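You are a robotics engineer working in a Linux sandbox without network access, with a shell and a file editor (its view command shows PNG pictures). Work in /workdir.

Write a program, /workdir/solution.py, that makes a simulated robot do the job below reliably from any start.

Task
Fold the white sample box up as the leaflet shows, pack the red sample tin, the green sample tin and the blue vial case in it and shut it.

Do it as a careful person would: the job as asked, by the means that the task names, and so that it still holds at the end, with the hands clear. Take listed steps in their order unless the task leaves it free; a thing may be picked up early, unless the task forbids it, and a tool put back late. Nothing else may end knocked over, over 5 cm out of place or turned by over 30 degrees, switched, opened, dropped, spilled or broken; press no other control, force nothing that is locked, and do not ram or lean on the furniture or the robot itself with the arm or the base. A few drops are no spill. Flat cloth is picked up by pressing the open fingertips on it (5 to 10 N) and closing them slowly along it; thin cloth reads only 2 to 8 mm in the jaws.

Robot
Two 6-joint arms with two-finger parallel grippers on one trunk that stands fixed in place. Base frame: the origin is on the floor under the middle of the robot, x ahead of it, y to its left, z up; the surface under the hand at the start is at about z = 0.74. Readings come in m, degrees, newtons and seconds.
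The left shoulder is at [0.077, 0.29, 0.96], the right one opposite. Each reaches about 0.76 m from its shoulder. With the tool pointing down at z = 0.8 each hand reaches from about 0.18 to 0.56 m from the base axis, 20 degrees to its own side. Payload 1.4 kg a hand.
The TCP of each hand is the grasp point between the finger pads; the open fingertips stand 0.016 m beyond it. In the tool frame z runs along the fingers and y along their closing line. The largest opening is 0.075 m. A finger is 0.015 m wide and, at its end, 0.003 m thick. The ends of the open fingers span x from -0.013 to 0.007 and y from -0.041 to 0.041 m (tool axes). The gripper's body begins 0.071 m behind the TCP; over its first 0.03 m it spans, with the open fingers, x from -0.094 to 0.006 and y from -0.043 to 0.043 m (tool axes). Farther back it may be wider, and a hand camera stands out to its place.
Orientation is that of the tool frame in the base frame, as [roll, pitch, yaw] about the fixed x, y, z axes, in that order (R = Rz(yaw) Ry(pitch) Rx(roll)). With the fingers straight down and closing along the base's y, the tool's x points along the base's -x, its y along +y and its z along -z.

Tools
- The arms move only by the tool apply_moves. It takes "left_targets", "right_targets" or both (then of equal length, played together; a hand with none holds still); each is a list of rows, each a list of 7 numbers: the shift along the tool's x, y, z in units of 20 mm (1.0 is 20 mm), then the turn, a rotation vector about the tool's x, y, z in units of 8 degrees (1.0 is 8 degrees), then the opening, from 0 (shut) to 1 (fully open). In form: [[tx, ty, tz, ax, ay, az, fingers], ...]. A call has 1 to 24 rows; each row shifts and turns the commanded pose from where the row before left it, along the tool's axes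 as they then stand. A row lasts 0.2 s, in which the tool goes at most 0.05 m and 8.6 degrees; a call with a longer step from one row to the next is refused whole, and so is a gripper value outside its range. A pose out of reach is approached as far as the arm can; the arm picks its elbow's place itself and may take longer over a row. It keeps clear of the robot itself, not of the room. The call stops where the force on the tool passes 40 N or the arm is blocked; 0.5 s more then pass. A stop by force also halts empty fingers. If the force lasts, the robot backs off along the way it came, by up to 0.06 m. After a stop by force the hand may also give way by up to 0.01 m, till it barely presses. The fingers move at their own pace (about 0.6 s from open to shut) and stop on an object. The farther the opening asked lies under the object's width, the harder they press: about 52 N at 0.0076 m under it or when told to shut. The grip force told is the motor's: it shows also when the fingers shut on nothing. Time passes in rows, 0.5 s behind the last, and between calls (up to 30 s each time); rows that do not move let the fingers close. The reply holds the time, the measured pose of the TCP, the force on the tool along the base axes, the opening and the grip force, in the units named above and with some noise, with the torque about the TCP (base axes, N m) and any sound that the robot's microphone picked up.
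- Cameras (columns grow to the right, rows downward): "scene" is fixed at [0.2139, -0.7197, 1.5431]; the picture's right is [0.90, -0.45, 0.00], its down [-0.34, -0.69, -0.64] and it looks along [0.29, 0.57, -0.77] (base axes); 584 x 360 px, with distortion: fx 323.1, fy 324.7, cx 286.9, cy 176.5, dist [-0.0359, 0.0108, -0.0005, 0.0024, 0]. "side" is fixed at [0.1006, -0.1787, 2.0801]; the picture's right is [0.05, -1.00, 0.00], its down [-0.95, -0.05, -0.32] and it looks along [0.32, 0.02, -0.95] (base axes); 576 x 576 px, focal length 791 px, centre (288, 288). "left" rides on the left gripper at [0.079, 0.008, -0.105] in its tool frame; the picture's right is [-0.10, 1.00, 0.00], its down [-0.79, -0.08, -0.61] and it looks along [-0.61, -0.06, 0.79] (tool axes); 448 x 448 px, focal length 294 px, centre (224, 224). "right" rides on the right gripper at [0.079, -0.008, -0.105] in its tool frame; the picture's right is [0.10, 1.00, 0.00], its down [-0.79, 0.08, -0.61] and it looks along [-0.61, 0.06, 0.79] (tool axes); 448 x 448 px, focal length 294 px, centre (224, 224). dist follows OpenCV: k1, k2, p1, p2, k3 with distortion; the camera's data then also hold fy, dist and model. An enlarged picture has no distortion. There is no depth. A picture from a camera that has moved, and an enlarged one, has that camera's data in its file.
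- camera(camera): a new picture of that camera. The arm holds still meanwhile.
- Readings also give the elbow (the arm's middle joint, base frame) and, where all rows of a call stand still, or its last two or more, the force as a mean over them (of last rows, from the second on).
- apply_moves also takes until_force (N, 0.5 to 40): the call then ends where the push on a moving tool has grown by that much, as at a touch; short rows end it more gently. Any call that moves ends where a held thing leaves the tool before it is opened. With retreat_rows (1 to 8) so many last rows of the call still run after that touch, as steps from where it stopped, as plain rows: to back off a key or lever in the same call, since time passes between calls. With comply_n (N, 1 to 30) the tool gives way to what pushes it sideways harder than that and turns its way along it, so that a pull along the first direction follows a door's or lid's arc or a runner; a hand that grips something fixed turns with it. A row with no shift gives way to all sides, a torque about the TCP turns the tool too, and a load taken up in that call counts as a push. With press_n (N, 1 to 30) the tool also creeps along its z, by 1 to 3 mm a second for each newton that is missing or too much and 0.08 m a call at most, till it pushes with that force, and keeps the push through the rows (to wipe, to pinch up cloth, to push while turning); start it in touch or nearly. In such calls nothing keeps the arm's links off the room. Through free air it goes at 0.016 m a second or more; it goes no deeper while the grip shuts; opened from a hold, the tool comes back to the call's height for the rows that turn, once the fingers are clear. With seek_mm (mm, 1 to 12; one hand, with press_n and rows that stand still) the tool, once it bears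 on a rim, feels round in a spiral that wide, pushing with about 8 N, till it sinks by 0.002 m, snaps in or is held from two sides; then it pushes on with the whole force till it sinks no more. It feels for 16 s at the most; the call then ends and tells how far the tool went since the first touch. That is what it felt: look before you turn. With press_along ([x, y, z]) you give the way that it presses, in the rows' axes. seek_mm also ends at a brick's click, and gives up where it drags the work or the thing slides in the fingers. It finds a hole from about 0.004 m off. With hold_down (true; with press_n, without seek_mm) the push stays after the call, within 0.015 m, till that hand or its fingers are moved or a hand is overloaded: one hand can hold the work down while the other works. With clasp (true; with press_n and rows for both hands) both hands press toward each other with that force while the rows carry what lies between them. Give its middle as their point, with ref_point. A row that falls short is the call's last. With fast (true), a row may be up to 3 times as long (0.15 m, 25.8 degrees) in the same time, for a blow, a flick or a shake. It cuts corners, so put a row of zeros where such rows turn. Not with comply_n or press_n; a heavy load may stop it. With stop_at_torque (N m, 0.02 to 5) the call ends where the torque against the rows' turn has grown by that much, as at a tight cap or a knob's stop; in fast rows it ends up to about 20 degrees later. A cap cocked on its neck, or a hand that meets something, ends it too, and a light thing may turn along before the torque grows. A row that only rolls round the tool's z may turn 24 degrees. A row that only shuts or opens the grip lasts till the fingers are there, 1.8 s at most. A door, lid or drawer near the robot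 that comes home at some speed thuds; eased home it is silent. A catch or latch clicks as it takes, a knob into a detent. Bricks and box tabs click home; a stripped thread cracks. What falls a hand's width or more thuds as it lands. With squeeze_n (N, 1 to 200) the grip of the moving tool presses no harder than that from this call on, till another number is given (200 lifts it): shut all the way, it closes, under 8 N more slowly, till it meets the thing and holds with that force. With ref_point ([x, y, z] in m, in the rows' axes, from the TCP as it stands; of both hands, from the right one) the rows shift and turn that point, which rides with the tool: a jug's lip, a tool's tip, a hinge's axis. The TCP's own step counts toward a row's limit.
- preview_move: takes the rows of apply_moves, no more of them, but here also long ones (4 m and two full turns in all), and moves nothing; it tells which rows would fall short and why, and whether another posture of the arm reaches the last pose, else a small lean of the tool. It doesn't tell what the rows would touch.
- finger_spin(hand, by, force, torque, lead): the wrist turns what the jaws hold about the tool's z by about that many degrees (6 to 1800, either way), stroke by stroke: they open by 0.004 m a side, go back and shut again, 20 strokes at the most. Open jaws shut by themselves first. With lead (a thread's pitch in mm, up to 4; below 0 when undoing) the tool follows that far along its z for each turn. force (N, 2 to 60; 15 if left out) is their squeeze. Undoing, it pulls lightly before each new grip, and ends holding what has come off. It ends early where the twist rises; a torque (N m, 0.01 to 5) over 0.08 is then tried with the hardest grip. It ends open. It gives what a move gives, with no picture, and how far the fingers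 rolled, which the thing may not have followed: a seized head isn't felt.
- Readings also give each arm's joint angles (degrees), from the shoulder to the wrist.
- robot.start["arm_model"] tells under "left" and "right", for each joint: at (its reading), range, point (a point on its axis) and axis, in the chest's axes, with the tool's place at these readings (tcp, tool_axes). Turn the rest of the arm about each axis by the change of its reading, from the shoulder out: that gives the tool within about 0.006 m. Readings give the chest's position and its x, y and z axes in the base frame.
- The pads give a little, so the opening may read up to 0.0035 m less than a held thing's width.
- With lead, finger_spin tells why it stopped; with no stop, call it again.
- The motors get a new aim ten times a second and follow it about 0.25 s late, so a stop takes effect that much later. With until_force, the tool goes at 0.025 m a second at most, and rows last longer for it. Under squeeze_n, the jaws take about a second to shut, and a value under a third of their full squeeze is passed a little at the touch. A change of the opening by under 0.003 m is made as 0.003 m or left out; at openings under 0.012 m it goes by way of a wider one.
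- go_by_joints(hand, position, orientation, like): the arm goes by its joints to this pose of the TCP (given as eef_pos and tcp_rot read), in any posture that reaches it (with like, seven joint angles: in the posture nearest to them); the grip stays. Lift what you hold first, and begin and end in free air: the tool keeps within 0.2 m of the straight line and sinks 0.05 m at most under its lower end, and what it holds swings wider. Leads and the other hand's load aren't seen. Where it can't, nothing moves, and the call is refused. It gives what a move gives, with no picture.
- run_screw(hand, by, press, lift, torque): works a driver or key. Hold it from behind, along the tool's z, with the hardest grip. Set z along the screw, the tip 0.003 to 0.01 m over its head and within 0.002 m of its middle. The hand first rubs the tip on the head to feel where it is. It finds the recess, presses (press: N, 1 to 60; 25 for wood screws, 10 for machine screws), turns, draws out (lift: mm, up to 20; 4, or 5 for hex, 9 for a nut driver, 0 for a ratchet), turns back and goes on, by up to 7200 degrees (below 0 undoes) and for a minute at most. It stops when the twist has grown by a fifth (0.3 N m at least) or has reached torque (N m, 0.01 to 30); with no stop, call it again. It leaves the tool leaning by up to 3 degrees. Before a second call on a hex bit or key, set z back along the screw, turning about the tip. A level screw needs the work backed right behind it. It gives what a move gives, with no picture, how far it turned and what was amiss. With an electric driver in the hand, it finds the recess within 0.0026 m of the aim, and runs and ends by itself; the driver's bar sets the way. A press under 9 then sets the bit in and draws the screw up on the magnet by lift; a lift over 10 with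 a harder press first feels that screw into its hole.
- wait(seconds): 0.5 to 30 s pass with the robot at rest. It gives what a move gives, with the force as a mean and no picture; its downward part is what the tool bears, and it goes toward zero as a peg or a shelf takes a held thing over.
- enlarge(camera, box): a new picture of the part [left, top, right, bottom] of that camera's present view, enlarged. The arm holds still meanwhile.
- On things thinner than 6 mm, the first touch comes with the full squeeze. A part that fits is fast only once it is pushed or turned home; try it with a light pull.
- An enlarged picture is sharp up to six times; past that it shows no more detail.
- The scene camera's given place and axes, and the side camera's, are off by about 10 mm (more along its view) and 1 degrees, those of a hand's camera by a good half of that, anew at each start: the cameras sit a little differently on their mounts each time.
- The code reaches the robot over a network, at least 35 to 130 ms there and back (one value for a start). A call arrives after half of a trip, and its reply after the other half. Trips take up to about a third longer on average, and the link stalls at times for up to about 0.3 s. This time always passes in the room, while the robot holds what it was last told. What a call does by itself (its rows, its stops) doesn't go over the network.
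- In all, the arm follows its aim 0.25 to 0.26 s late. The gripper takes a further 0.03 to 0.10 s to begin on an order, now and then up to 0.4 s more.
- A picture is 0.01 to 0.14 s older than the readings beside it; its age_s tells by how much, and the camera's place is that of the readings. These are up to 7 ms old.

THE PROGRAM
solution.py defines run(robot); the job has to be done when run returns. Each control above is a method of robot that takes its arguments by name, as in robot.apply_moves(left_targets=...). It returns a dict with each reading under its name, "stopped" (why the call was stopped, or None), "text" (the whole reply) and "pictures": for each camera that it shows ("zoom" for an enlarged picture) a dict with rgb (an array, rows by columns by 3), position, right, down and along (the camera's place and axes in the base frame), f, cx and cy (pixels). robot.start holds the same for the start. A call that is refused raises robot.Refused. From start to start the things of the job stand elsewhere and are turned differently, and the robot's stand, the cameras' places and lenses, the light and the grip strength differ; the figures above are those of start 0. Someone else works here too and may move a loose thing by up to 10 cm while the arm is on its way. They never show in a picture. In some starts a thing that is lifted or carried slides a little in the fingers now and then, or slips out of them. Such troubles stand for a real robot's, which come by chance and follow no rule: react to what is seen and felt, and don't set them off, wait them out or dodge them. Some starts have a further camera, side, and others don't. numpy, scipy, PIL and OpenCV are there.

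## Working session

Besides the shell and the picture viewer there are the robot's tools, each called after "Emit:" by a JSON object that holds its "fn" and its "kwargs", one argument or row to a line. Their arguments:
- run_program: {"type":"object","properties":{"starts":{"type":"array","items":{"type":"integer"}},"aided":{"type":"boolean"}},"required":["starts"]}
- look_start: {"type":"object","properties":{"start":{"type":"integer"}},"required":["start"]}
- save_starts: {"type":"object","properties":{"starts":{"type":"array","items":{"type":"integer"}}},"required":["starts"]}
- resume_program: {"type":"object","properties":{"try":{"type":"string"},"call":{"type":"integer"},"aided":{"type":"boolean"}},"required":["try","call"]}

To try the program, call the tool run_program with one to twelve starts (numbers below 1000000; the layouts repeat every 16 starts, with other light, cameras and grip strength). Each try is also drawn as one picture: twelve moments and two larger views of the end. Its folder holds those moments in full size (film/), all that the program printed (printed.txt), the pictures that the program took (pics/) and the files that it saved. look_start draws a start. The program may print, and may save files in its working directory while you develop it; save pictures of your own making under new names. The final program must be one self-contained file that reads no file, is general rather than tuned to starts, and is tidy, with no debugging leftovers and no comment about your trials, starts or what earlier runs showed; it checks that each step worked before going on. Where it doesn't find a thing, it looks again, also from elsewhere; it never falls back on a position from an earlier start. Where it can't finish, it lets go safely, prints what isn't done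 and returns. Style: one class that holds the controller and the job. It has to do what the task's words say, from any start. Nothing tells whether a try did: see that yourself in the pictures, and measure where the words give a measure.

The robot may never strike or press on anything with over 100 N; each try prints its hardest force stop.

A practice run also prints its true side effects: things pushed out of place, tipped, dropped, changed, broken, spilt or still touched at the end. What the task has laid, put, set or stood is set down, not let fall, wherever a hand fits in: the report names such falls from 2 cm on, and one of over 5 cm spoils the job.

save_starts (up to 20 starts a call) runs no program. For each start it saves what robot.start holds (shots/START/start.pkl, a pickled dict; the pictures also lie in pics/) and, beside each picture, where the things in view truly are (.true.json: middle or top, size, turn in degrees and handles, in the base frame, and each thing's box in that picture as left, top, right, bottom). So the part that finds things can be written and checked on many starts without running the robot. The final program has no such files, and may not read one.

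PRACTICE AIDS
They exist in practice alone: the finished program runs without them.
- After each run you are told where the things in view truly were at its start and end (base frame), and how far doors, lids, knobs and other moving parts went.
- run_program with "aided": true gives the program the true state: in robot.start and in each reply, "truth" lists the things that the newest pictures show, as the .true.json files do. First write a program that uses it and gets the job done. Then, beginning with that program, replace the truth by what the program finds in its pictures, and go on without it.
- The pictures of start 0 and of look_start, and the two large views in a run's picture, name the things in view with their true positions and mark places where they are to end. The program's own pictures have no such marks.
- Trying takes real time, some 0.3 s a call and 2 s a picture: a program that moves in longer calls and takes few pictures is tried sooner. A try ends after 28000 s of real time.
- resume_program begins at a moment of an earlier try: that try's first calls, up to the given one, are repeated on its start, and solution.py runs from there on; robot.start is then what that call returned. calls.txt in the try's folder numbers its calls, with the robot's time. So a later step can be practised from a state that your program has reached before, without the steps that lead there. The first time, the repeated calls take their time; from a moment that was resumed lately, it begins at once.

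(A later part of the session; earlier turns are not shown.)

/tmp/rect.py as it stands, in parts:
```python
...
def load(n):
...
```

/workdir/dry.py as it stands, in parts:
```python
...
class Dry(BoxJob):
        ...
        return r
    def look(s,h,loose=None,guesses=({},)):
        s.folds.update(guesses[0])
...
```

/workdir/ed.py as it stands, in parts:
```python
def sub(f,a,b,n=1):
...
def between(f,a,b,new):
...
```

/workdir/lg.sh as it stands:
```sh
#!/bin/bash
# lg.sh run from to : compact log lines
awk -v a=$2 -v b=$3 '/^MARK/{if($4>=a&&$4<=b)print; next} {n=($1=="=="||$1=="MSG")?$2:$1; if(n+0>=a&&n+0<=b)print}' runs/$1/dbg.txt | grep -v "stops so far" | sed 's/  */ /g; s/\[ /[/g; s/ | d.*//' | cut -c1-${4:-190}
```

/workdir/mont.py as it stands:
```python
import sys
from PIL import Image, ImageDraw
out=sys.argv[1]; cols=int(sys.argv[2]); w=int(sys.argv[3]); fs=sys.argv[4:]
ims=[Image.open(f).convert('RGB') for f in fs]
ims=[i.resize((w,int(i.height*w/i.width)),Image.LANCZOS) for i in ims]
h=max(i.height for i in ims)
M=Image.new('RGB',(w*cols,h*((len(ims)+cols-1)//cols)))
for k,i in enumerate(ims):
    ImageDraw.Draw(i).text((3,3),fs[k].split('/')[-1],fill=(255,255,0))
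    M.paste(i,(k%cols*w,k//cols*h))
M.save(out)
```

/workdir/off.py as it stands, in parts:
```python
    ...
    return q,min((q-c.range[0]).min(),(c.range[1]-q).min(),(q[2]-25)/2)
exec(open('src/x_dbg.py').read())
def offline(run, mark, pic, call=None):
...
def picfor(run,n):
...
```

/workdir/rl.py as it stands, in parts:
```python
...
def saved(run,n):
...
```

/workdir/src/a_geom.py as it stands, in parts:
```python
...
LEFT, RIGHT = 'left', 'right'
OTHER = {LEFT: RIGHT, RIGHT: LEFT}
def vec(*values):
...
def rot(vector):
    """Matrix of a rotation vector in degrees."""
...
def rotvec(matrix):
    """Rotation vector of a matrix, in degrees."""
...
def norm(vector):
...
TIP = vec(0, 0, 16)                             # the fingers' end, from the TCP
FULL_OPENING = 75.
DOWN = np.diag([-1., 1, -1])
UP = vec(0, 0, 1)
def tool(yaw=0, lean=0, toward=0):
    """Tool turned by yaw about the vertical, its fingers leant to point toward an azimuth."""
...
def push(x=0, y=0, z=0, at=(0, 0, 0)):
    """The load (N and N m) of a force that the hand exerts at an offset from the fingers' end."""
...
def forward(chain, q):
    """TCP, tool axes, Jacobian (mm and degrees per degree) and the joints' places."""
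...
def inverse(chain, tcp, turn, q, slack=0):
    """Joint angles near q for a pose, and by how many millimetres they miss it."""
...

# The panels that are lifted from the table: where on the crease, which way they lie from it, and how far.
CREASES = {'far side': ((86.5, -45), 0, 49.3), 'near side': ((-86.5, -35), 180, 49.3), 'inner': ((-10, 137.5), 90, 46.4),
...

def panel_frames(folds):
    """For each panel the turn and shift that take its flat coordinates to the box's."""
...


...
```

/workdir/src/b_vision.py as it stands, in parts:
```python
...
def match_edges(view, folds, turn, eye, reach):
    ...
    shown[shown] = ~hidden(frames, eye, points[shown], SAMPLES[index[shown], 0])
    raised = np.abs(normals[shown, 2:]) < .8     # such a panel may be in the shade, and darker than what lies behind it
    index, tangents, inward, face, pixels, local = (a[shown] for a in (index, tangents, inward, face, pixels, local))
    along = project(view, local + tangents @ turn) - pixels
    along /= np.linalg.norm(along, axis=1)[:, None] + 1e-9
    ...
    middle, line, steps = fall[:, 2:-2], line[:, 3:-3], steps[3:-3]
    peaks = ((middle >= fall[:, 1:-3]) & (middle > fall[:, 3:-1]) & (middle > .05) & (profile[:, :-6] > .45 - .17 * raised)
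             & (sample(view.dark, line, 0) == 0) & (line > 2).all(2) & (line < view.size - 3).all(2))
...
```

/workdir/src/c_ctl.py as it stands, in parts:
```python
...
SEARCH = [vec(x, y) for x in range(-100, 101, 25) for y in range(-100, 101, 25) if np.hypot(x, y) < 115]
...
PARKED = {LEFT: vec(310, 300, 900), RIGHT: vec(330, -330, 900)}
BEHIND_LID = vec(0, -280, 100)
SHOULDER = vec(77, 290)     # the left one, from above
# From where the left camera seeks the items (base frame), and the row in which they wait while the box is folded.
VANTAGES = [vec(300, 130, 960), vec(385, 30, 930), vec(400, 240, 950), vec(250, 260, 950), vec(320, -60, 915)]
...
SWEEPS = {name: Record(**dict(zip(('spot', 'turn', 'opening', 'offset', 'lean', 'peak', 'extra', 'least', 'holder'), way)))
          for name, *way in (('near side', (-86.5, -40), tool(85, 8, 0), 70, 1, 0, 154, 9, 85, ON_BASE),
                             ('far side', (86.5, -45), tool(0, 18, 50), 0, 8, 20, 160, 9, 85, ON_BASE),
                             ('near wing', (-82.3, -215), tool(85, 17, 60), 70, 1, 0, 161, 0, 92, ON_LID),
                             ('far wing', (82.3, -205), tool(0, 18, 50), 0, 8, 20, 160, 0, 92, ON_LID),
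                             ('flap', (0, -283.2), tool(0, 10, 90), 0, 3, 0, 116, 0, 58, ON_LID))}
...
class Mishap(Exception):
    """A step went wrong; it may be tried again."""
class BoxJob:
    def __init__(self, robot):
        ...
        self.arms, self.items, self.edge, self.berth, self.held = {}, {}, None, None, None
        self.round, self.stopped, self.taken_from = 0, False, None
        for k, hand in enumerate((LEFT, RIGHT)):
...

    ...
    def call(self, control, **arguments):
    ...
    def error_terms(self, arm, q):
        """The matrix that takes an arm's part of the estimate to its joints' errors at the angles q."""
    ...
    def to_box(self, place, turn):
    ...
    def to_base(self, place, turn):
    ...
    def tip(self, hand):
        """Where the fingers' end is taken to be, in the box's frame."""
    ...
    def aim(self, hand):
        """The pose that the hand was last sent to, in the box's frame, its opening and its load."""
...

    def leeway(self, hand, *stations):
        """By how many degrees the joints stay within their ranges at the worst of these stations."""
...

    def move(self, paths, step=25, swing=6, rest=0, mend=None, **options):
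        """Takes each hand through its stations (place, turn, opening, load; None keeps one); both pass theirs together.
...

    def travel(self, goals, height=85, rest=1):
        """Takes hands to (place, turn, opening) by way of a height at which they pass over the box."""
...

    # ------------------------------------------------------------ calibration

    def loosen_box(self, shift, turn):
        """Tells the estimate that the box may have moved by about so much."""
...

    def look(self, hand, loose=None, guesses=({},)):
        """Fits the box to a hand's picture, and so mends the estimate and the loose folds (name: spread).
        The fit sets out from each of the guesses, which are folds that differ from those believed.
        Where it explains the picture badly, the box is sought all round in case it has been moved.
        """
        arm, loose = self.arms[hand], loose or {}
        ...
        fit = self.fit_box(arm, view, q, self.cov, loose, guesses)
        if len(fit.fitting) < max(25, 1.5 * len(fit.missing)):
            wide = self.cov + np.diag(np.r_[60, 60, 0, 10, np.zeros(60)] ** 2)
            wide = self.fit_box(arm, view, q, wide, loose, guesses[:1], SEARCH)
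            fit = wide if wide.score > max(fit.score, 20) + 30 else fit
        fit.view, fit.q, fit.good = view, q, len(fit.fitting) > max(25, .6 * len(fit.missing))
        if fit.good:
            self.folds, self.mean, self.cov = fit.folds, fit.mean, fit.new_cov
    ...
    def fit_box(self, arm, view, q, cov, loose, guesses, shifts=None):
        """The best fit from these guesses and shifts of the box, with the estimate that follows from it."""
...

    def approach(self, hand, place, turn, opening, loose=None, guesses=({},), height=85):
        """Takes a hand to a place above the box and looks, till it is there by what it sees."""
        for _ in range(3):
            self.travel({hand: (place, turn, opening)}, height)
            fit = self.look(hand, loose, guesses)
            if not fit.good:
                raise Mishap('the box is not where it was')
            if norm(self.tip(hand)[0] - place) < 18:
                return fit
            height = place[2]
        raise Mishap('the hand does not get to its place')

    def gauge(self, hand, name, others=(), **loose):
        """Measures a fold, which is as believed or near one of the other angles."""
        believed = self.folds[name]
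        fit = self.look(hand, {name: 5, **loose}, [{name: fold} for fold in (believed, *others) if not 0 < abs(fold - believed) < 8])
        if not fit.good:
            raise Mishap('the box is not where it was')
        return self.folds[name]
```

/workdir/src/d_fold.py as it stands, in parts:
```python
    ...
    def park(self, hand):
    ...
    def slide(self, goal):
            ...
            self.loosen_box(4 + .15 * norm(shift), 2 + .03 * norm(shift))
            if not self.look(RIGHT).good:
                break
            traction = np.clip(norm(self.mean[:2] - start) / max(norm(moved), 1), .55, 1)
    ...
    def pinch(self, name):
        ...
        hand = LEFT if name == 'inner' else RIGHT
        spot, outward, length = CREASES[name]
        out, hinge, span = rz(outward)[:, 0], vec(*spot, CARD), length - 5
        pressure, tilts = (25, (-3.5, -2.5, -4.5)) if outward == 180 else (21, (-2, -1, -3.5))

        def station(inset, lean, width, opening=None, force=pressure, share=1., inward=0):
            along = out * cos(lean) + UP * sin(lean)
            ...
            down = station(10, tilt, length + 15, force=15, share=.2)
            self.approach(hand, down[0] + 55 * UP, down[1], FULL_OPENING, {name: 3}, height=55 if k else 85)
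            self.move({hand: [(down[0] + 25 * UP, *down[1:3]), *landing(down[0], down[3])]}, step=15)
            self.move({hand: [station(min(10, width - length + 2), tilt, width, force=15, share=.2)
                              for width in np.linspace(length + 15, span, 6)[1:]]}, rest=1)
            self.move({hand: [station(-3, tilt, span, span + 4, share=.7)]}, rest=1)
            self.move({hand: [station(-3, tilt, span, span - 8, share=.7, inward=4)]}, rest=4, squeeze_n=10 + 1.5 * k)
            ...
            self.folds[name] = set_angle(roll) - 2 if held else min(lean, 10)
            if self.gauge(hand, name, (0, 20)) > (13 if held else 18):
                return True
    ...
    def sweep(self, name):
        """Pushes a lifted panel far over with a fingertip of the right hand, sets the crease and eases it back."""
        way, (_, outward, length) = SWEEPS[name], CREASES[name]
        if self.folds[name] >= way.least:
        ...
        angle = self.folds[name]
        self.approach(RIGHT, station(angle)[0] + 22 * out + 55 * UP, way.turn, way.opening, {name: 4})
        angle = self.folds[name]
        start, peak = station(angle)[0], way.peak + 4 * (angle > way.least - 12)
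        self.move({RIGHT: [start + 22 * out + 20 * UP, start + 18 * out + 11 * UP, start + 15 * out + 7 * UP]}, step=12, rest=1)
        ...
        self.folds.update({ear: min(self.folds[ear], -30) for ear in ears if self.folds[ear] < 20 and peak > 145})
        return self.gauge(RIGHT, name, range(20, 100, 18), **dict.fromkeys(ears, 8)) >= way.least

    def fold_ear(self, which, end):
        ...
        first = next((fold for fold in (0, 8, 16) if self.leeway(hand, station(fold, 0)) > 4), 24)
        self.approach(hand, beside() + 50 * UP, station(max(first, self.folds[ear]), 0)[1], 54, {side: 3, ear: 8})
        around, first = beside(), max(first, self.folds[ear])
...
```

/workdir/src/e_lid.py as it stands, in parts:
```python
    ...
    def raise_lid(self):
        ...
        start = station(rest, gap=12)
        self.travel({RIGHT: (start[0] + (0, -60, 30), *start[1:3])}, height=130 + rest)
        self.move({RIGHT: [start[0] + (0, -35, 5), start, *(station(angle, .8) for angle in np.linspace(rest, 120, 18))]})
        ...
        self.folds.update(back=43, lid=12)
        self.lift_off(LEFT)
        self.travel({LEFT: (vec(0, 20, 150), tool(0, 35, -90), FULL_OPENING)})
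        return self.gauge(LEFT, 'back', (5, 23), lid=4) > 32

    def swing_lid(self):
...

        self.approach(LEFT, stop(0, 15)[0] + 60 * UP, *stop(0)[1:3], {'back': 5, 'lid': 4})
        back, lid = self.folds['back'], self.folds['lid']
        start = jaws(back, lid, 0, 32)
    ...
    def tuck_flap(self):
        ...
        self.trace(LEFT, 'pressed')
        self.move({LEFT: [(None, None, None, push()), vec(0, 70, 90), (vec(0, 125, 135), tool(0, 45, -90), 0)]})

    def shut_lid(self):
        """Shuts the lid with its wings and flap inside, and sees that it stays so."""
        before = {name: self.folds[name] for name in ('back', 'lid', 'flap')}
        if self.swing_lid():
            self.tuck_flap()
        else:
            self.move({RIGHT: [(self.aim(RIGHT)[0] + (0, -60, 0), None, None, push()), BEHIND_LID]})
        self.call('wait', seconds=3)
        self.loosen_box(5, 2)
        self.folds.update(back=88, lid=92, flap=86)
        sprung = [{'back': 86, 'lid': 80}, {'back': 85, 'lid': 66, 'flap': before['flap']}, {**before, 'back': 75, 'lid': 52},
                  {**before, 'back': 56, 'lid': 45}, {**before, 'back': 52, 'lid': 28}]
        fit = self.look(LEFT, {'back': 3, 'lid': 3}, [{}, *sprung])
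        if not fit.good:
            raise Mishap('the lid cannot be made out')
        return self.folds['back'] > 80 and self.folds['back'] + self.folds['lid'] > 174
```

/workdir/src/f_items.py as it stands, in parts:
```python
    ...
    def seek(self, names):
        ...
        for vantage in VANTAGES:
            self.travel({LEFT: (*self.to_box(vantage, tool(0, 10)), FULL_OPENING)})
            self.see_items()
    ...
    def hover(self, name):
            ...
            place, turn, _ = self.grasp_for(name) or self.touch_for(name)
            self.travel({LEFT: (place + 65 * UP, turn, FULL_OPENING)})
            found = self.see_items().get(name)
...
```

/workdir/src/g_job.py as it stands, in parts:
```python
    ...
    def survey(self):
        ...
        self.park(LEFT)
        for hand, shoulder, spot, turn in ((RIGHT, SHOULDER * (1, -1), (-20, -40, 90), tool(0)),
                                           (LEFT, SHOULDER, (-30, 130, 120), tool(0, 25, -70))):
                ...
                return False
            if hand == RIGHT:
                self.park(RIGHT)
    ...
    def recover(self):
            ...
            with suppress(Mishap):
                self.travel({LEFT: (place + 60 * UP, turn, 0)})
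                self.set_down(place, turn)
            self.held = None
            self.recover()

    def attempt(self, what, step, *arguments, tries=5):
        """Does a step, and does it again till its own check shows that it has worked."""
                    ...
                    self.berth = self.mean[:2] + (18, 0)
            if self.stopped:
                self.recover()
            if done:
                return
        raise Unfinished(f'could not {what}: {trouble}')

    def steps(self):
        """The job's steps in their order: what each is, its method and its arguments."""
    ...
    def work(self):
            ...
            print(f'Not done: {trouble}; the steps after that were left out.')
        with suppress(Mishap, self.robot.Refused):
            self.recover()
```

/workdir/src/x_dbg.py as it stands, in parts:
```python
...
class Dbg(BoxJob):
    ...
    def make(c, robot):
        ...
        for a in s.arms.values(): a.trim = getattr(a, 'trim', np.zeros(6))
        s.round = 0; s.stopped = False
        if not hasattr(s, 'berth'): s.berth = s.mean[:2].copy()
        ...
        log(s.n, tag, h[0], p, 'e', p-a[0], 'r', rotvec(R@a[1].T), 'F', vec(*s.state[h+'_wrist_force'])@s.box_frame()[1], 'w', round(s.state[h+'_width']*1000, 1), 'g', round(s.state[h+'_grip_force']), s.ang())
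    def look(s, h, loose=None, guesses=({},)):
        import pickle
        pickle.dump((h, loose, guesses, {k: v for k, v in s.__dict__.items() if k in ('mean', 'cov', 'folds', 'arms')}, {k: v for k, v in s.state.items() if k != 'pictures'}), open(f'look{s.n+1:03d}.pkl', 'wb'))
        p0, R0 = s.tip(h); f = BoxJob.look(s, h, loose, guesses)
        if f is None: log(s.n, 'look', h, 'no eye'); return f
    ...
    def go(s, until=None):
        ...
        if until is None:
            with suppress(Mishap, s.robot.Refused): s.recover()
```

View /workdir/v/a.png

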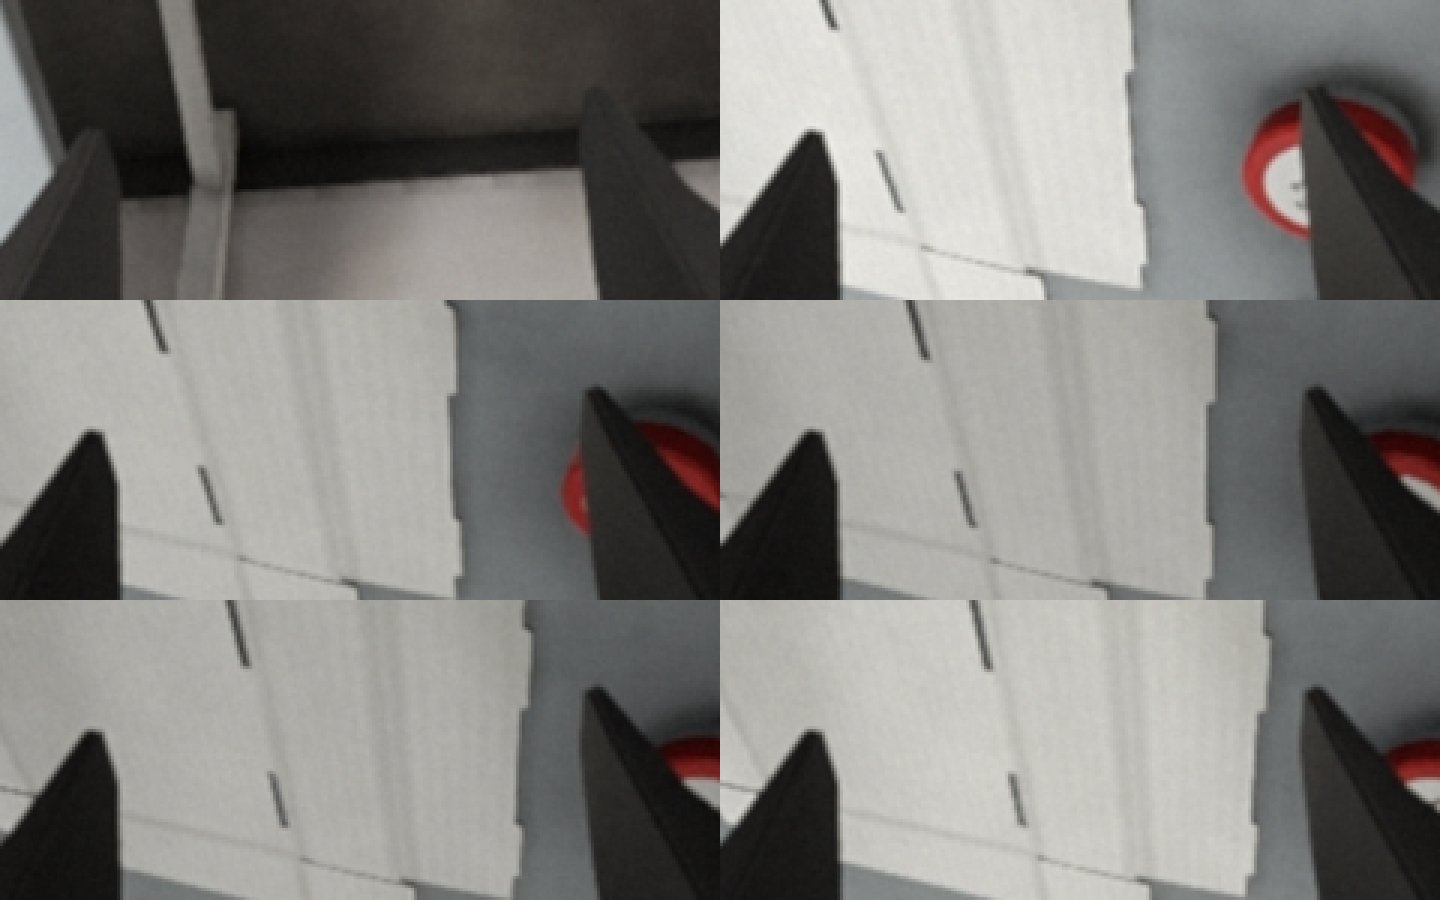

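```bash
cd /workdir && cat > /tmp/t.py <<'E'
exec(open('/workdir/rl.py').read())
s=Dbg.__new__(Dbg); s.__dict__.update(pickle.load(open('runs/075_start0/mark_30.pkl','rb'))); s.state=s.state0
n='blue vial case'; print(s.items[n], s.mean[:4], s.grasp_for(n))
place,turn,_=s.touch_for(n); print(place, np.degrees(np.arccos(-turn[2,2])))
way=s.items[n].place[:2]-SHOULDER; toward=np.degrees(np.arctan2(way[1],way[0]))-s.mean[3]; print(norm(way),toward)
for lean in range(10,75,5):
    t=tool(toward+75,lean,toward); print(lean,[round(s.leeway(LEFT,(place+z*UP,t))) for z in (0,65,80)])
st,before=s.aim(LEFT)[:2]; print(st, rotvec(before@DOWN), norm(rotvec(before.T@turn)))
for part in np.linspace(0,1,9):
    p=vec(*st[:2],85)*(1-part)+(place+80*UP)*part; T=before@rot(rotvec(before.T@turn)*part); print(part,p,round(s.leeway(LEFT,(p,T))))
E
python3 /tmp/t.py; grep -n "items" runs/075_start0/dbg.txt | head -5 | cut -c1-250
```

```text
namespace(place=array([669.2, 149.5, -15.1]), yaw=np.float64(135.23577625327923), misfit=np.float64(1.515912776474008)) [405.7 -15.1 741.6   0.5] None
[264.8 162.5  21. ] 29.999999999999993
608.6213161697366 -13.820047346715405
10 [-1528, -1693, -1737]
15 [-923, -1183, -1228]
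20 [-388, -653, -718]
25 [0, -86, -184]
30 [10, 7, 6]
35 [16, 14, 14]
40 [21, 20, 19]
45 [25, 24, 24]
50 [28, 28, 27]
55 [30, 31, 30]
60 [32, 33, 33]
65 [34, 35, 35]
70 [34, 36, 36]
[-29.6 -25.9  72. ] [  0.  -0. -78.] 140.6297032649279
0.0 [-29.6 -25.9  85. ] 7
0.125 [ 7.2 -2.4 87. ] 9
0.25 [44.  21.2 89. ] 10
0.375 [80.8 44.7 91. ] 11
0.5 [117.6  68.3  93. ] 11
0.625 [154.4  91.8  95. ] 11
0.75 [191.2 115.4  97. ] 11
0.875 [228.  138.9  99. ] 9
1.0 [264.8 162.5 101. ] 6
4:== 10 t=14 find the items  | d [-3.5 1.2 -0.7 -0.5] t0
5:12 items r [547.2 123.8   5.9] y2 m0.9 T[554.  121.   -0.5  42.    0. ]; g [476.1  84.7  -6.4] y5 m1.0 T[470.   84.   -0.5   9.    0. ]; b [674.4 151.4 -12.6] y137 m1.6 T[654.  147.   -0.5 -45.    0. ];
28:14 items r [550.5 118.6   2.7] y176 m0.5 T[554.  121.   -0.5  42.    0. ]; g [484.7 148.4  -2.5] y2 m0.4 T[484.  151.   -0.5   3.    0. ]; b [645.  135.4   0. ] y162 m4.4 T[654.  147.   -0.5 -45.    0. ];
29:16 items r [550.4 118.5   0.8] y3 m0.4 T[554.  121.   -0.5  42.    0. ]; g [484.5 146.6  -3.8] y1 m0.4 T[484.  151.   -0.5   3.    0. ]; b [663.  144.4  -7.7] y135 m0.8 T[654.  147.   -0.5 -45.    0. ];
32:24 items g [359.4 251.9  -5.3] y0 m0.6 T[360.  250.   -0.5   0.    0. ]; b [669.2 149.5 -15.1] y135 m1.5 T[654.  147.   -0.5 -45.    0. ];
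```

```bash
cd /workdir && python3 - <<'E'
from ed import *
C,D,L,G,F,B,A='src/c_ctl.py','src/d_fold.py','src/e_lid.py','src/g_job.py','src/f_items.py','src/b_vision.py','src/a_geom.py'
between(C,'    def leeway(self','    def move(self','''    def posture(self, hand, place, turn):
        """The true joint angles for a pose in the box's frame, and by how many millimetres they miss it."""
        chain, (place, turn) = self.arms[hand].chain, self.to_base(place, turn)
        return inverse(chain, place - turn @ TIP, turn, chain.at, 30)

    def leeway(self, hand, *stations):
        """By how many degrees the joints stay within their ranges at the worst of these stations."""
        arm, least = self.arms[hand], np.inf
        for station in stations:
            q, miss = self.posture(hand, *station[:2])
            q = q - self.error_terms(arm, q) @ self.mean[arm.terms]
            least = min(least, (q - arm.chain.range[0]).min(), (arm.chain.range[1] - q).min(), q[2] / 2 - 14, 40 - 40 * miss)
        return least

''')
between(C,'    def travel(self','    # ------------------------------------------------------------ calibration','''    def travel(self, hand, place, turn, opening, height=85, rest=1):
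        """Takes a hand to a pose by way of a height at which it passes over the box."""
        start, before = self.aim(hand)[:2]
        start, above = vec(*start[:2], max(start[2], height)), vec(*place[:2], max(place[2] + 15, height))
        path = [(start, None, None, push()), (above, turn, opening), place + 15 * UP, place + 6 * UP, place]
        if norm(rotvec(before.T @ turn)) > 100:     # a wide turn has to go the way that the joints can
            q = (self.posture(hand, start, before)[0] + self.posture(hand, above, turn)[0]) / 2
            tcp, halfway = self.to_box(*forward(self.arms[hand].chain, q)[:2])
            middle = tcp + halfway @ TIP
            path.insert(1, (vec(*middle[:2], max(middle[2], (start[2] + above[2]) / 2)), halfway))
        self.move({hand: path}, step=35, swing=8.3, rest=rest)

''')
sub(C,'''    def look(self, hand, loose=None, guesses=({},)):''','''    def look(self, hand, loose=None, guesses=({},), wide=False):''')
sub(C,'''        Where it explains the picture badly, the box is sought all round in case it has been moved.
''','''        With wide, the box is also sought all round where that fit explains the picture badly.
''')
sub(C,'''        if len(fit.fitting) < max(25, 1.5 * len(fit.missing)):
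            wide = self.cov + np.diag(np.r_[60, 60, 0, 10, np.zeros(60)] ** 2)
            wide = self.fit_box(arm, view, q, wide, loose, guesses[:1], SEARCH)
            fit = wide if wide.score > max(fit.score, 20) + 30 else fit
        fit.view, fit.q, fit.good = view, q, len(fit.fitting) > max(25, .6 * len(fit.missing))
''','''        if wide and len(fit.fitting) < max(25, 1.5 * len(fit.missing)):
            cov = self.cov + np.diag(np.r_[60, 60, 0, 10, np.zeros(60)] ** 2)
            moved = self.fit_box(arm, view, q, cov, loose, guesses[:1], SEARCH)
            fit = moved if moved.score > max(fit.score, 20) + 30 else fit
        fit.view, fit.good = view, len(fit.fitting) > max(25, .6 * len(fit.missing))
        self.lost = not fit.good
''')
between(C,'    def approach(self',None,'''    def approach(self, hand, place, turn, opening, loose=None, guesses=({},), height=85):
        """Takes a hand to a place above the box and looks, till it is there by what it sees."""
        for _ in range(3):
            self.travel(hand, place, turn, opening, height)
            fit = self.look(hand, loose, guesses, wide=not self.arms[OTHER[hand]].load.any())
            if not fit.good:
                raise Mishap('the box is not where it was')
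            if norm(self.tip(hand)[0] - place) < 18:
                return fit
            height = place[2]
        raise Mishap('the hand does not get to its place')

    def guesses(self, name, others):
        """Guesses for a fold: as believed, or one of these other angles."""
        return [{name: self.folds[name]}, *({name: fold} for fold in others if abs(fold - self.folds[name]) >= 8)]

    def gauge(self, hand, name, others=(), **loose):
        """Measures a fold, which is as believed or near one of the other angles."""
        if not self.look(hand, {name: 5, **loose}, self.guesses(name, others)).good:
            raise Mishap('the box is not where it was')
        return self.folds[name]
''')
sub(C,"self.round, self.stopped, self.taken_from = 0, False, None","self.round, self.stopped, self.lost, self.taken_from = 0, False, False, None")
sub(C,"BEHIND_LID = vec(0, -280, 100)\n","BEHIND_LID = vec(0, -280, 100)\nOVERVIEW = vec(0, 110, 190), tool(0, 50, -90), 0    # from here the left camera sees the whole box with its lid\n")
sub(F,"self.travel({LEFT: (*self.to_box(vantage, tool(0, 10)), FULL_OPENING)})","self.travel(LEFT, *self.to_box(vantage, tool(0, 10)), FULL_OPENING)")
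sub(F,"self.travel({LEFT: (place + 65 * UP, turn, FULL_OPENING)})","self.travel(LEFT, place + 65 * UP, turn, FULL_OPENING)")
sub(G,"self.travel({LEFT: (place + 60 * UP, turn, 0)})","self.travel(LEFT, place + 60 * UP, turn, 0)")
sub(L,"self.travel({RIGHT: (start[0] + (0, -60, 30), *start[1:3])}, height=130 + rest)","self.travel(RIGHT, start[0] + (0, -60, 30), *start[1:3], height=130 + rest)")
between(G,"        for hand, shoulder, spot, turn in ((RIGHT","            if hand == RIGHT:",'''        for hand, shoulder, spot, lean in ((RIGHT, SHOULDER * (1, -1), (-20, -40, 90), 0), (LEFT, SHOULDER, (-30, 130, 120), 25)):
            place, turn = self.to_base(spot + vec(0, -10, 5) * self.round, tool(-15 * self.round, lean, -70))
            place[:2] = shoulder + (place[:2] - shoulder) * min(1, 450 / norm(place[:2] - shoulder))
            self.travel(hand, *self.to_box(place, turn), FULL_OPENING, rest=3)
            if not self.look(hand, wide=True).good:
                return False
''')
sub(D,"            if not self.look(RIGHT).good:\n                break","            if not self.look(RIGHT, wide=True).good:\n                break")
# pinch
sub(D,"        pressure, tilts = (25, (-3.5, -2.5, -4.5)) if outward == 180 else (21, (-2, -1, -3.5))\n","        tilts = slant + vec(0, 1, -1.3)\n")
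sub(D,"force=pressure, share=1.","force=21, share=1.")
sub(D,"        spot, outward, length = CREASES[name]\n        out, hinge, span","        spot, outward, length, slant = CREASES[name]\n        out, hinge, span")
sub(D,"way, (_, outward, length) = SWEEPS[name], CREASES[name]","way, (outward, length) = SWEEPS[name], CREASES[name][1:3]")
between(A,"# The panels that are lifted from the table","def panel_frames",'''# The panels that are lifted from the table: where on the crease, which way they lie from it and how far, and the
# slant of the hand that brings one fingertip down to the table while the other stands on the card.
CREASES = {'far side': ((86.5, -45), 0, 49.3, -2), 'near side': ((-86.5, -35), 180, 49.3, -3.5),
           'far wing': ((82.3, -222), 0, 40.6, -1), 'near wing': ((-82.3, -222), 180, 40.6, -3.5),
           'inner': ((-10, 137.5), 90, 46.4, -2), 'flap': ((0, -283.2), -90, 40.1, -2)}


''')
sub(D,"""            self.approach(hand, down[0] + 55 * UP, down[1], FULL_OPENING, {name: 3}, height=55 if k else 85)
""","""            self.approach(hand, down[0] + 55 * UP, down[1], FULL_OPENING, {name: 3},
                          self.guesses(name, (20, 40) if self.round else ()), 55 if k else 85)
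            if self.folds[name] > 18:
                return True
""")
sub(D,"if self.gauge(hand, name, (0, 20)) > (13 if held else 18):","if self.gauge(hand, name, (0, 20, 40)) > (13 if held else 18):")
sub(D,"""        self.approach(RIGHT, station(angle)[0] + 22 * out + 55 * UP, way.turn, way.opening, {name: 4})
        angle = self.folds[name]
""","""        self.approach(RIGHT, station(angle)[0] + 22 * out + 55 * UP, way.turn, way.opening, {name: 4},
                      self.guesses(name, range(0, 100, 20) if self.round else ()))
        angle = self.folds[name]
        if angle < 9:
            return False
""")
sub(D,"self.gauge(RIGHT, name, range(20, 100, 18), **dict.fromkeys(ears, 8))","self.gauge(RIGHT, name, range(0, 101, 20), **dict.fromkeys(ears, 8))")
sub(D,"""station(max(first, self.folds[ear]), 0)[1], 54, {side: 3, ear: 8})""","""station(max(first, self.folds[ear]), 0)[1], 54, {side: 3, ear: 8},
                      self.guesses(ear, range(-30, 100, 20) if self.round else ()))""")
# lid
sub(L,"""        self.lift_off(LEFT)
        self.travel({LEFT: (vec(0, 20, 150), tool(0, 35, -90), FULL_OPENING)})
        return self.gauge(LEFT, 'back', (5, 23), lid=4) > 32
""","""        self.view_lid(({'back': 5, 'lid': 0}, {'back': 23, 'lid': 3}))
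        return self.folds['back'] > 30

    def view_lid(self, guesses):
        \"\"\"Measures how the back wall and the lid stand: as believed, or as in one of the guesses. True if the box is shut.\"\"\"
        self.lift_off(LEFT)
        self.approach(LEFT, *OVERVIEW, {'back': 3, 'lid': 3, 'flap': 3}, [{}, *guesses])
        return self.folds['back'] > 80 and self.folds['back'] + self.folds['lid'] > 174
""")
sub(L,"""        self.approach(LEFT, stop(0, 15)[0] + 60 * UP, *stop(0)[1:3], {'back': 5, 'lid': 4})
""","""        self.approach(LEFT, stop(0, 15)[0] + 60 * UP, *stop(0)[1:3])
""")
sub(L,"""        self.move({LEFT: [(None, None, None, push()), vec(0, 70, 90), (vec(0, 125, 135), tool(0, 45, -90), 0)]})
""","""        self.move({LEFT: [(None, None, None, push()), vec(0, 70, 90)]})
        self.call('wait', seconds=3)
""")
between(L,"    def shut_lid(self)",None,'''    def shut_lid(self):
        """Shuts the lid with its wings and flap inside, and sees that it stays so."""
        flap = min(self.folds['flap'], 76)
        sprung = [{'back': back, 'lid': lid, 'flap': flap}
                  for back, lid in ((86, 80), (85, 66), (75, 52), (60, 42), (54, 28), (43, 11))]
        if self.round:
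            self.park(RIGHT)
        if self.view_lid(sprung if self.round else [{'back': 32}]):
            return True
        if not self.swing_lid():
            return False
        self.tuck_flap()
        self.loosen_box(5, 2)
        self.folds.update(back=88, lid=92, flap=86)
        return self.view_lid(sprung)
''')
sub(G,"""            if self.stopped:
                self.recover()
            if done:
                return
""","""            if self.stopped:
                self.recover()
            if done:
                return
            if self.lost and self.edge:
                self.relocate()
""")
sub(G,"    def attempt(self, what, step, *arguments, tries=5):",'''    def relocate(self):
        """Seeks the box from afar once it has been missed."""
        with suppress(Mishap):
            if max(self.folds.values()) < 10:
                self.survey()
            else:
                self.park(RIGHT)
                self.loosen_box(20, 8)
                self.view_lid([{'back': 75, 'lid': 52}, {'back': 56, 'lid': 35}] if self.folds['back'] > 30 else [])
        if self.stopped:
            self.recover()

    def attempt(self, what, step, *arguments, tries=6):''')
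sub(G,"""            self.recover()
""" if False else """        with suppress(Mishap, self.robot.Refused):
            self.recover()
""","""        with suppress(Mishap, self.robot.Refused):
            self.recover()
            self.park(RIGHT)
""")
sub('src/x_dbg.py',"def look(s, h, loose=None, guesses=({},)):","def look(s, h, loose=None, guesses=({},), wide=False):")
sub('src/x_dbg.py',"f = BoxJob.look(s, h, loose, guesses)","f = BoxJob.look(s, h, loose, guesses, wide)")
sub('src/x_dbg.py',"s.round = 0; s.stopped = False","s.round = 0; s.stopped = s.lost = False")
sub('src/x_dbg.py',"with suppress(Mishap, s.robot.Refused): s.recover()","with suppress(Mishap, s.robot.Refused): s.recover(); s.park(RIGHT)")
sub('dry.py',"def look(s,h,loose=None,guesses=({},)):","def look(s,h,loose=None,guesses=({},),wide=False):")
sub(B,"""    raised = np.abs(normals[shown, 2:]) < .8     # such a panel may be in the shade, and darker than what lies behind it
""","""    raised = np.abs(normals[shown, 2:]) < .8     # such a panel may be in the shade, and darker than what lies behind it
    least = np.where(raised | (points[shown, 2:] > 40), .28, .45)
""")
sub(B,"(profile[:, :-6] > .45 - .17 * raised)","(profile[:, :-6] > least)")
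E
grep -n "travel(" src/*.py | cut -c1-140; sed -n 50,80p dry.py; python3 dry.py 2 0 5 9 2>&1 | cut -c1-170
R="073_start2 073_start4 073_start7 073_start8 073_start9 073_start12 074_start9 075_start0 075_start1 075_start3 075_start6 075_start10"
(OMP_NUM_THREADS=1 python3 reg.py /tmp/regB 0 2 $R & OMP_NUM_THREADS=1 python3 reg.py /tmp/regB 1 2 $R; wait); python3 regc.py /tmp/regB | grep -v "back T9"
```

```text
src/c_ctl.py:257:    def travel(self, hand, place, turn, opening, height=85, rest=1):
src/c_ctl.py:365:            self.travel(hand, place, turn, opening, height)
src/e_lid.py:47:        self.travel(RIGHT, start[0] + (0, -60, 30), *start[1:3], height=130 + rest)
src/f_items.py:26:            self.travel(LEFT, *self.to_box(vantage, tool(0, 10)), FULL_OPENING)
src/f_items.py:88:            self.travel(LEFT, place + 65 * UP, turn, FULL_OPENING)
src/g_job.py:25:            self.travel(hand, *self.to_box(place, turn), FULL_OPENING, rest=3)
src/g_job.py:67:                self.travel(LEFT, place + 60 * UP, turn, 0)
        s.reset()
        try: ok=step(*a); ok=ok or step(*a)
        except Mishap as m: ok=f'{m} {s.at} {s.mean[:4]}'
        tot+=s.rows*.2
        if what.startswith(('slide','draw')): s.notes+=f' {a[0].round()}'
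        if s.rows and (ok is not True and ok is not np.True_ or s.low[0]<float(sys.argv[1]) or s.gap<105 or s.wx<215 or 'bite' in s.notes): print(f'  {what[:34]:34s} {ok} low {s.low[0]:.0f} {s.low[1:]} gap {s.gap:.0f} wx {s.wx:.0f} {s.rows*.2:.0f}s{s.notes}'.replace('array',''))
    print('  total',round(tot))
== layout 0 [ 515.  -199.1] -14.0 edge 312
  draw the blank near                True low 1 ('L6', ([-86., 395.,  96.])) gap 521 wx 393 15s [ 425. -199.]
  break the crease of the near side  True low 2 ('R3', ([-109.,  -35.,   35.])) gap 355 wx 325 23s bite near side 40 0 -3.5
  break the crease of the near wing  True low 2 ('R3', ([-100., -222.,   34.])) gap 355 wx 328 23s bite near wing 46 0 -3.5
  break the crease of the inner wall True low 2 ('L3', ([-10., 158.,  35.])) gap 317 wx 332 27s bite inner 44 0 -2.0
  raise the lid                      True low 2 ('R3', ([   0., -184.,  188.])) gap 243 wx 413 45s
  total 751
== layout 5 [ 492.5 -259.5] -359.0 edge 262
  break the crease of the near side  True low 1 ('R3', ([-108.,  -35.,   36.])) gap 339 wx 306 23s bite near side 42 0 -3.5
  break the crease of the near wing  True low 5 ('R3', ([-100., -222.,   34.])) gap 339 wx 310 23s bite near wing 46 0 -3.5
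  break the crease of the inner wall True low 4 ('L3', ([-10., 158.,  35.])) gap 319 wx 321 26s bite inner 44 0 -2.0
  total 747
== layout 9 [ 388.9 -339.7] -6.0 edge 212
  break the crease of the near side  True low 1 ('R3', ([-108.,  -35.,   36.])) gap 339 wx 307 23s bite near side 42 0 -3.5
  break the crease of the near wing  True low 5 ('R3', ([-100., -222.,   34.])) gap 339 wx 310 23s bite near wing 46 0 -3.5
  break the crease of the inner wall True low 4 ('L3', ([-10., 158.,  35.])) gap 319 wx 321 26s bite inner 44 0 -2.0
  total 734
07312 90 (46, 28) (115, 18)  dp [4.4 4.2 0.6]->[ 3.8 10.8  0.6]
0732 44 (125, 13) (28, 143)  ok->BAD dp [-16.3 -53.3   0. ]->[ 0. -0. -0.]
0737 146 (47, 49) (84, 18)  dp [-2.2  4.7 -0.2]->[3.6 4.5 0.2]
0738 377 (81, 41) (69, 54)  dp [ 1.   3.  -1.1]->[ 0.8  0.2 -1.3]
0749 196 (116, 6) (127, 17)  fw T40 (40.0, 28, 0)->(35,34,13)
0751 42 (85, 22) (142, 28)  ns T21 (-0.0, 0, 0)->(-2,38,1)
0751 55 (79, 25) (82, 69)  dp [-13.  -3.   0.]->[-17.4   2.3   0.1] ns T33 (-0.0, 0, 0)->(-1,14,14)
0751 79 (87, 38) (87, 38)  ns T43 (-0.0, 0, 0)->(-0,0,0)
0751 88 (88, 41) (88, 41)  ns T41 (0.0, 0, 0)->(0,0,0)
0751 97 (86, 41) (86, 41)  ns T42 (0.0, 0, 0)->(0,0,0)
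0751 111 (112, 41) (112, 41)  ns T41 (21.0, 0, 0)->(21,0,0)
0751 164 (122, 5) (4, 127)  ok->BAD dp [-36.4 -19.2  -0.5]->[-0. -0. -0.]
07510 51 (78, 88) (2, 188)  ok->BAD dp [21.9 19.9  0.5]->[0.1 0.  0.1]
07510 53 (133, 17) (44, 73)  dp [-21.4 -19.6   0.1]->[-9.1 -2.5 -3.6]
07510 362 (126, 43) (74, 25)  dp [-59.1 148.9  -0.2]->[-2.1 -3.   1.3]
07510 370 (5, 97) (6, 87)  back T63 (90.0, 0, 0)->(90,0,0) lid T53 (74.0, 0, 68)->(74,0,59)
07510 378 (4, 28) (6, 35)  back T62 (90.0, 0, 0)->(90,0,0) lid T44 (74.0, 0, 8)->(74,0,7)
07510 386 (11, 63) (12, 62)  back T60 (90.0, 0, 0)->(90,0,0) lid T40 (74.0, 0, 20)->(74,1,19)
07510 394 (10, 66) (3, 49)  back T60 (90.0, 0, 0)->(90,0,0) lid T40 (74.0, 0, 19)->(74,0,18)
0753 60 (151, 0) (39, 101)  ok->BAD dp [ -2.4 -79.9  -0. ]->[ 0. -0.  0.]
725 looks; fold err old 5.52 new 5.24
```

```bash
cd /workdir && ./lg.sh 075_start1 146 166 200; ./lg.sh 075_start10 40 56 200; python3 mont.py /tmp/m.png 3 520 runs/075_start1/fit154.jpg runs/075_start1/fit162.jpg runs/075_start10/fit051.jpg
```

```text
149 bite far side 54 0 -2.0 r [107.5 -40.6 -4.5] e [-5.2 4.6 -6.7] r [0.7 1.3 0.3] F [4.2 2.1 19.9] w 46.4 g 14 nbe=-35
151 roll r [93.9 -43.3 17.6] e [-8.6 1.7 -3.3] r [0.2 0.8 -0.2] F [-3. 0.9 17.5] w 45.2 g 7 fs=57 nbe=-35
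154 look r BAD 1 - 208 dp [0.3 0.1 0.2] dr [0. -0.1 0. ] fs=25(0, 39)
== 154 t=294 MISHAP the box is not where it was fs=27 nbe=-35
== 160 t=302 break the crease of the far side fs=27 nbe=-35
MARK 13 call 160 t=302
== 160 t=302 break the crease of the far wing fs=27 nbe=-35
162 look r ok 59 - 48 dp [34.6 24.1 0.8] dr [0.1 -0.3 1. ] fw=1(23, 14)
164 look r ok 122 - 5 dp [-36.4 -19.2 -0.5] dr [0. 0.1 -1.6] fw=1(35, 0)
166 look r ok 120 - 10 dp [0.1 -0.9 0.2] dr [0.1 0.2 0.1] fw=1(44, 1)
40 look r ok 124 - 13 dp [8.7 -1.5 1.8] dr [0.1 -0.6 -0.8] 
MARK 6 call 40 t=76
== 40 t=76 slide the blank to the left
MARK 7 call 40 t=76
== 40 t=76 raise the far side
42 look r ok 184 - 2 dp [-2.9 0.2 -1.7] dr [-0.4 0.2 0.1] fs=1(39, 0)
46 bite far side 54 0 -2.0 r [103.8 -44.9 -1.3] e [-9.3 -0.2 -3.6] r [-0.4 2. 0.3] F [3. 0.5 21.1] w 46.2 g 7
48 roll r [96.3 -47. 20.3] e [-6.2 -2. -0.6] r [-1.1 0.1 -0.4] F [-3.2 0.1 17.2] w 45.0 g 9 fs=57
51 look r ok 78 - 88 dp [21.9 19.9 0.5] dr [0.2 0.3 -0. ] fs=30(10, 6)
53 look r ok 133 - 17 dp [-21.4 -19.6 0.1] dr [0.1 -0.1 -0.5] 
55 look r ok 125 - 9 dp [0.1 0.3 -0.2] dr [-0. -0.1 -0. ] 
```

View /tmp/m.png

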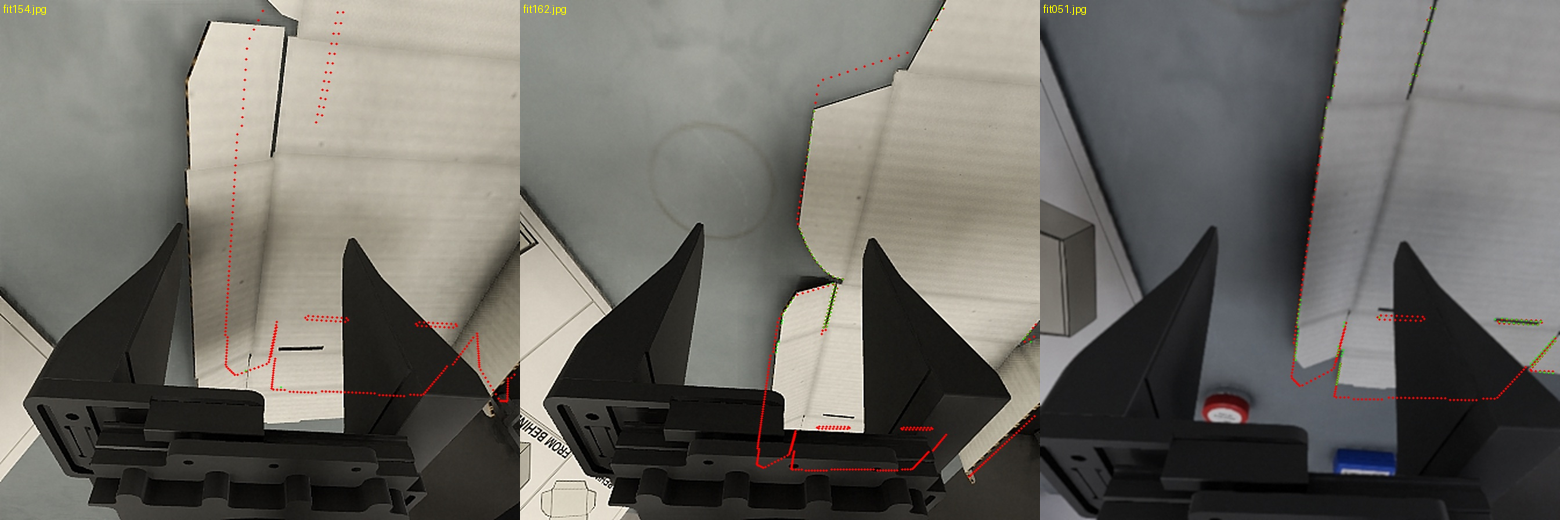

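```bash
cd /workdir && awk '($1>=146&&$1<=172)||($1=="=="&&$2>=146&&$2<=172)' runs/075_start1/dbg.txt | sed 's/  */ /g' | sed 's/ r \[.*| d/ | d/' | cut -c1-150; awk '($1>=42&&$1<=62)||($1=="=="&&$2>=42&&$2<=62)' runs/075_start10/dbg.txt | sed 's/  */ /g' | sed 's/ [lr] \[.*| d/ | d/'| cut -c1-150; python3 - <<'E'
exec(open('/workdir/rl.py').read())
for r,ns in (('075_start1',(145,154,162,164,166)),('075_start10',(42,51,53,55))):
  for n in ns:
    try:
        p=picfor(r,n); j=json.load(open(f'runs/{r}/pics/{p[:-4]}.json')); s=saved(r,n)[0]
        print(r,n,p,j.get('age_s'),np.array(j['position'])*1000, s.mean[:4], [k for k in j if k not in('position','right','down','along','f','cx','cy')])
    except Exception as e: print(n,e)
E
ls runs/075_start1/pics | sed -n 20,40p | tr '\n' ' '
```

```text
149 bite far side 54 0 -2.0 | d [ 9.5 -4.4 -3.1 0.8] t0
151 roll | d [ 9.5 -4.4 -3.1 0.8] t0
154 look r BAD 1 - 208 dp [0.3 0.1 0.2] dr [ 0. -0.1 0. ] fs=25(0, 39)
== 154 t=294 MISHAP the box is not where it was fs=27 nbe=-35 | d [12.5 -4.4 -3.1 0.8] t0
== 160 t=302 break the crease of the far side fs=27 nbe=-35 | d [12.5 -4.4 -3.1 0.8] t0
== 160 t=302 break the crease of the far wing fs=27 nbe=-35 | d [12.5 -4.4 -3.1 0.8] t0
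162 look r ok 59 - 48 dp [34.6 24.1 0.8] dr [ 0.1 -0.3 1. ] fw=1(23, 14)
164 look r ok 122 - 5 dp [-36.4 -19.2 -0.5] dr [ 0. 0.1 -1.6] fw=1(35, 0)
166 look r ok 120 - 10 dp [ 0.1 -0.9 0.2] dr [0.1 0.2 0.1] fw=1(44, 1)
170 bite far wing 54 0 -2.0 | d [10.9 0.5 -2.2 -0.6] t0
172 roll | d [10.9 0.5 -2.2 -0.6] t0
42 look r ok 184 - 2 dp [-2.9 0.2 -1.7] dr [-0.4 0.2 0.1] fs=1(39, 0)
46 bite far side 54 0 -2.0 | d [-24.2 -9.9 -0.8 -2.6] t0
48 roll | d [-24.2 -9.9 -0.8 -2.6] t0
51 look r ok 78 - 88 dp [21.9 19.9 0.5] dr [ 0.2 0.3 -0. ] fs=30(10, 6)
53 look r ok 133 - 17 dp [-21.4 -19.6 0.1] dr [ 0.1 -0.1 -0.5] 
55 look r ok 125 - 9 dp [ 0.1 0.3 -0.2] dr [-0. -0.1 -0. ] 
57 slid | d [-20.6 -10.3 -1. -3.1] t0
60 look r ok 157 - 2 dp [4.4 2.3 0.9] dr [ 0.2 -0.3 0. ] 
075_start1 145 176_right.png 0.045 [ 533.7 -176.6  925.8] [402.3 -63.6 741.7   0.2] ['age_s']
075_start1 154 186_right.png 0.039 [ 542.2 -178.7  922.7] [404.5 -61.6 742.6   0.2] ['age_s']
075_start1 162 195_right.png 0.029 [ 531.9 -362.1  914.2] [404.5 -61.6 742.6   0.2] ['age_s']
075_start1 164 197_right.png 0.022 [ 494.2 -384.1  916.8] [375.1 -82.7 742.6  -0.9] ['age_s']
075_start1 166 199_right.png 0.021 [ 533.6 -357.   918.8] [404.6 -65.7 742.6   0.7] ['age_s']
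075_start10 42 054_right.png 0.104 [ 518.8 -248.   915.9] [ 412.3 -106.3  740.3    0.9] ['age_s']
075_start10 51 066_right.png 0.122 [ 523.  -249.2  917.7] [ 414.2 -104.1  740.3    0.6] ['age_s']
075_start10 53 069_right.png 0.1 [ 305.9 -159.5  937.2] [ 391.2 -124.8  740.4    0.6] ['age_s']
075_start10 55 071_right.png 0.12 [ 325.9 -139.3  935.4] [ 412.4 -104.4  740.5    1.1] ['age_s']
017_left.png 019_left.json 019_left.png 030_left.json 030_left.png 034_right.json 034_right.png 053_right.json 053_right.png 069_right.json 069_right.png 088_right.json 088_right.png 090_right.json 090_right.png 096_right.json 096_right.png 099_right.json 099_right.png 107_right.json 107_right.png 
```

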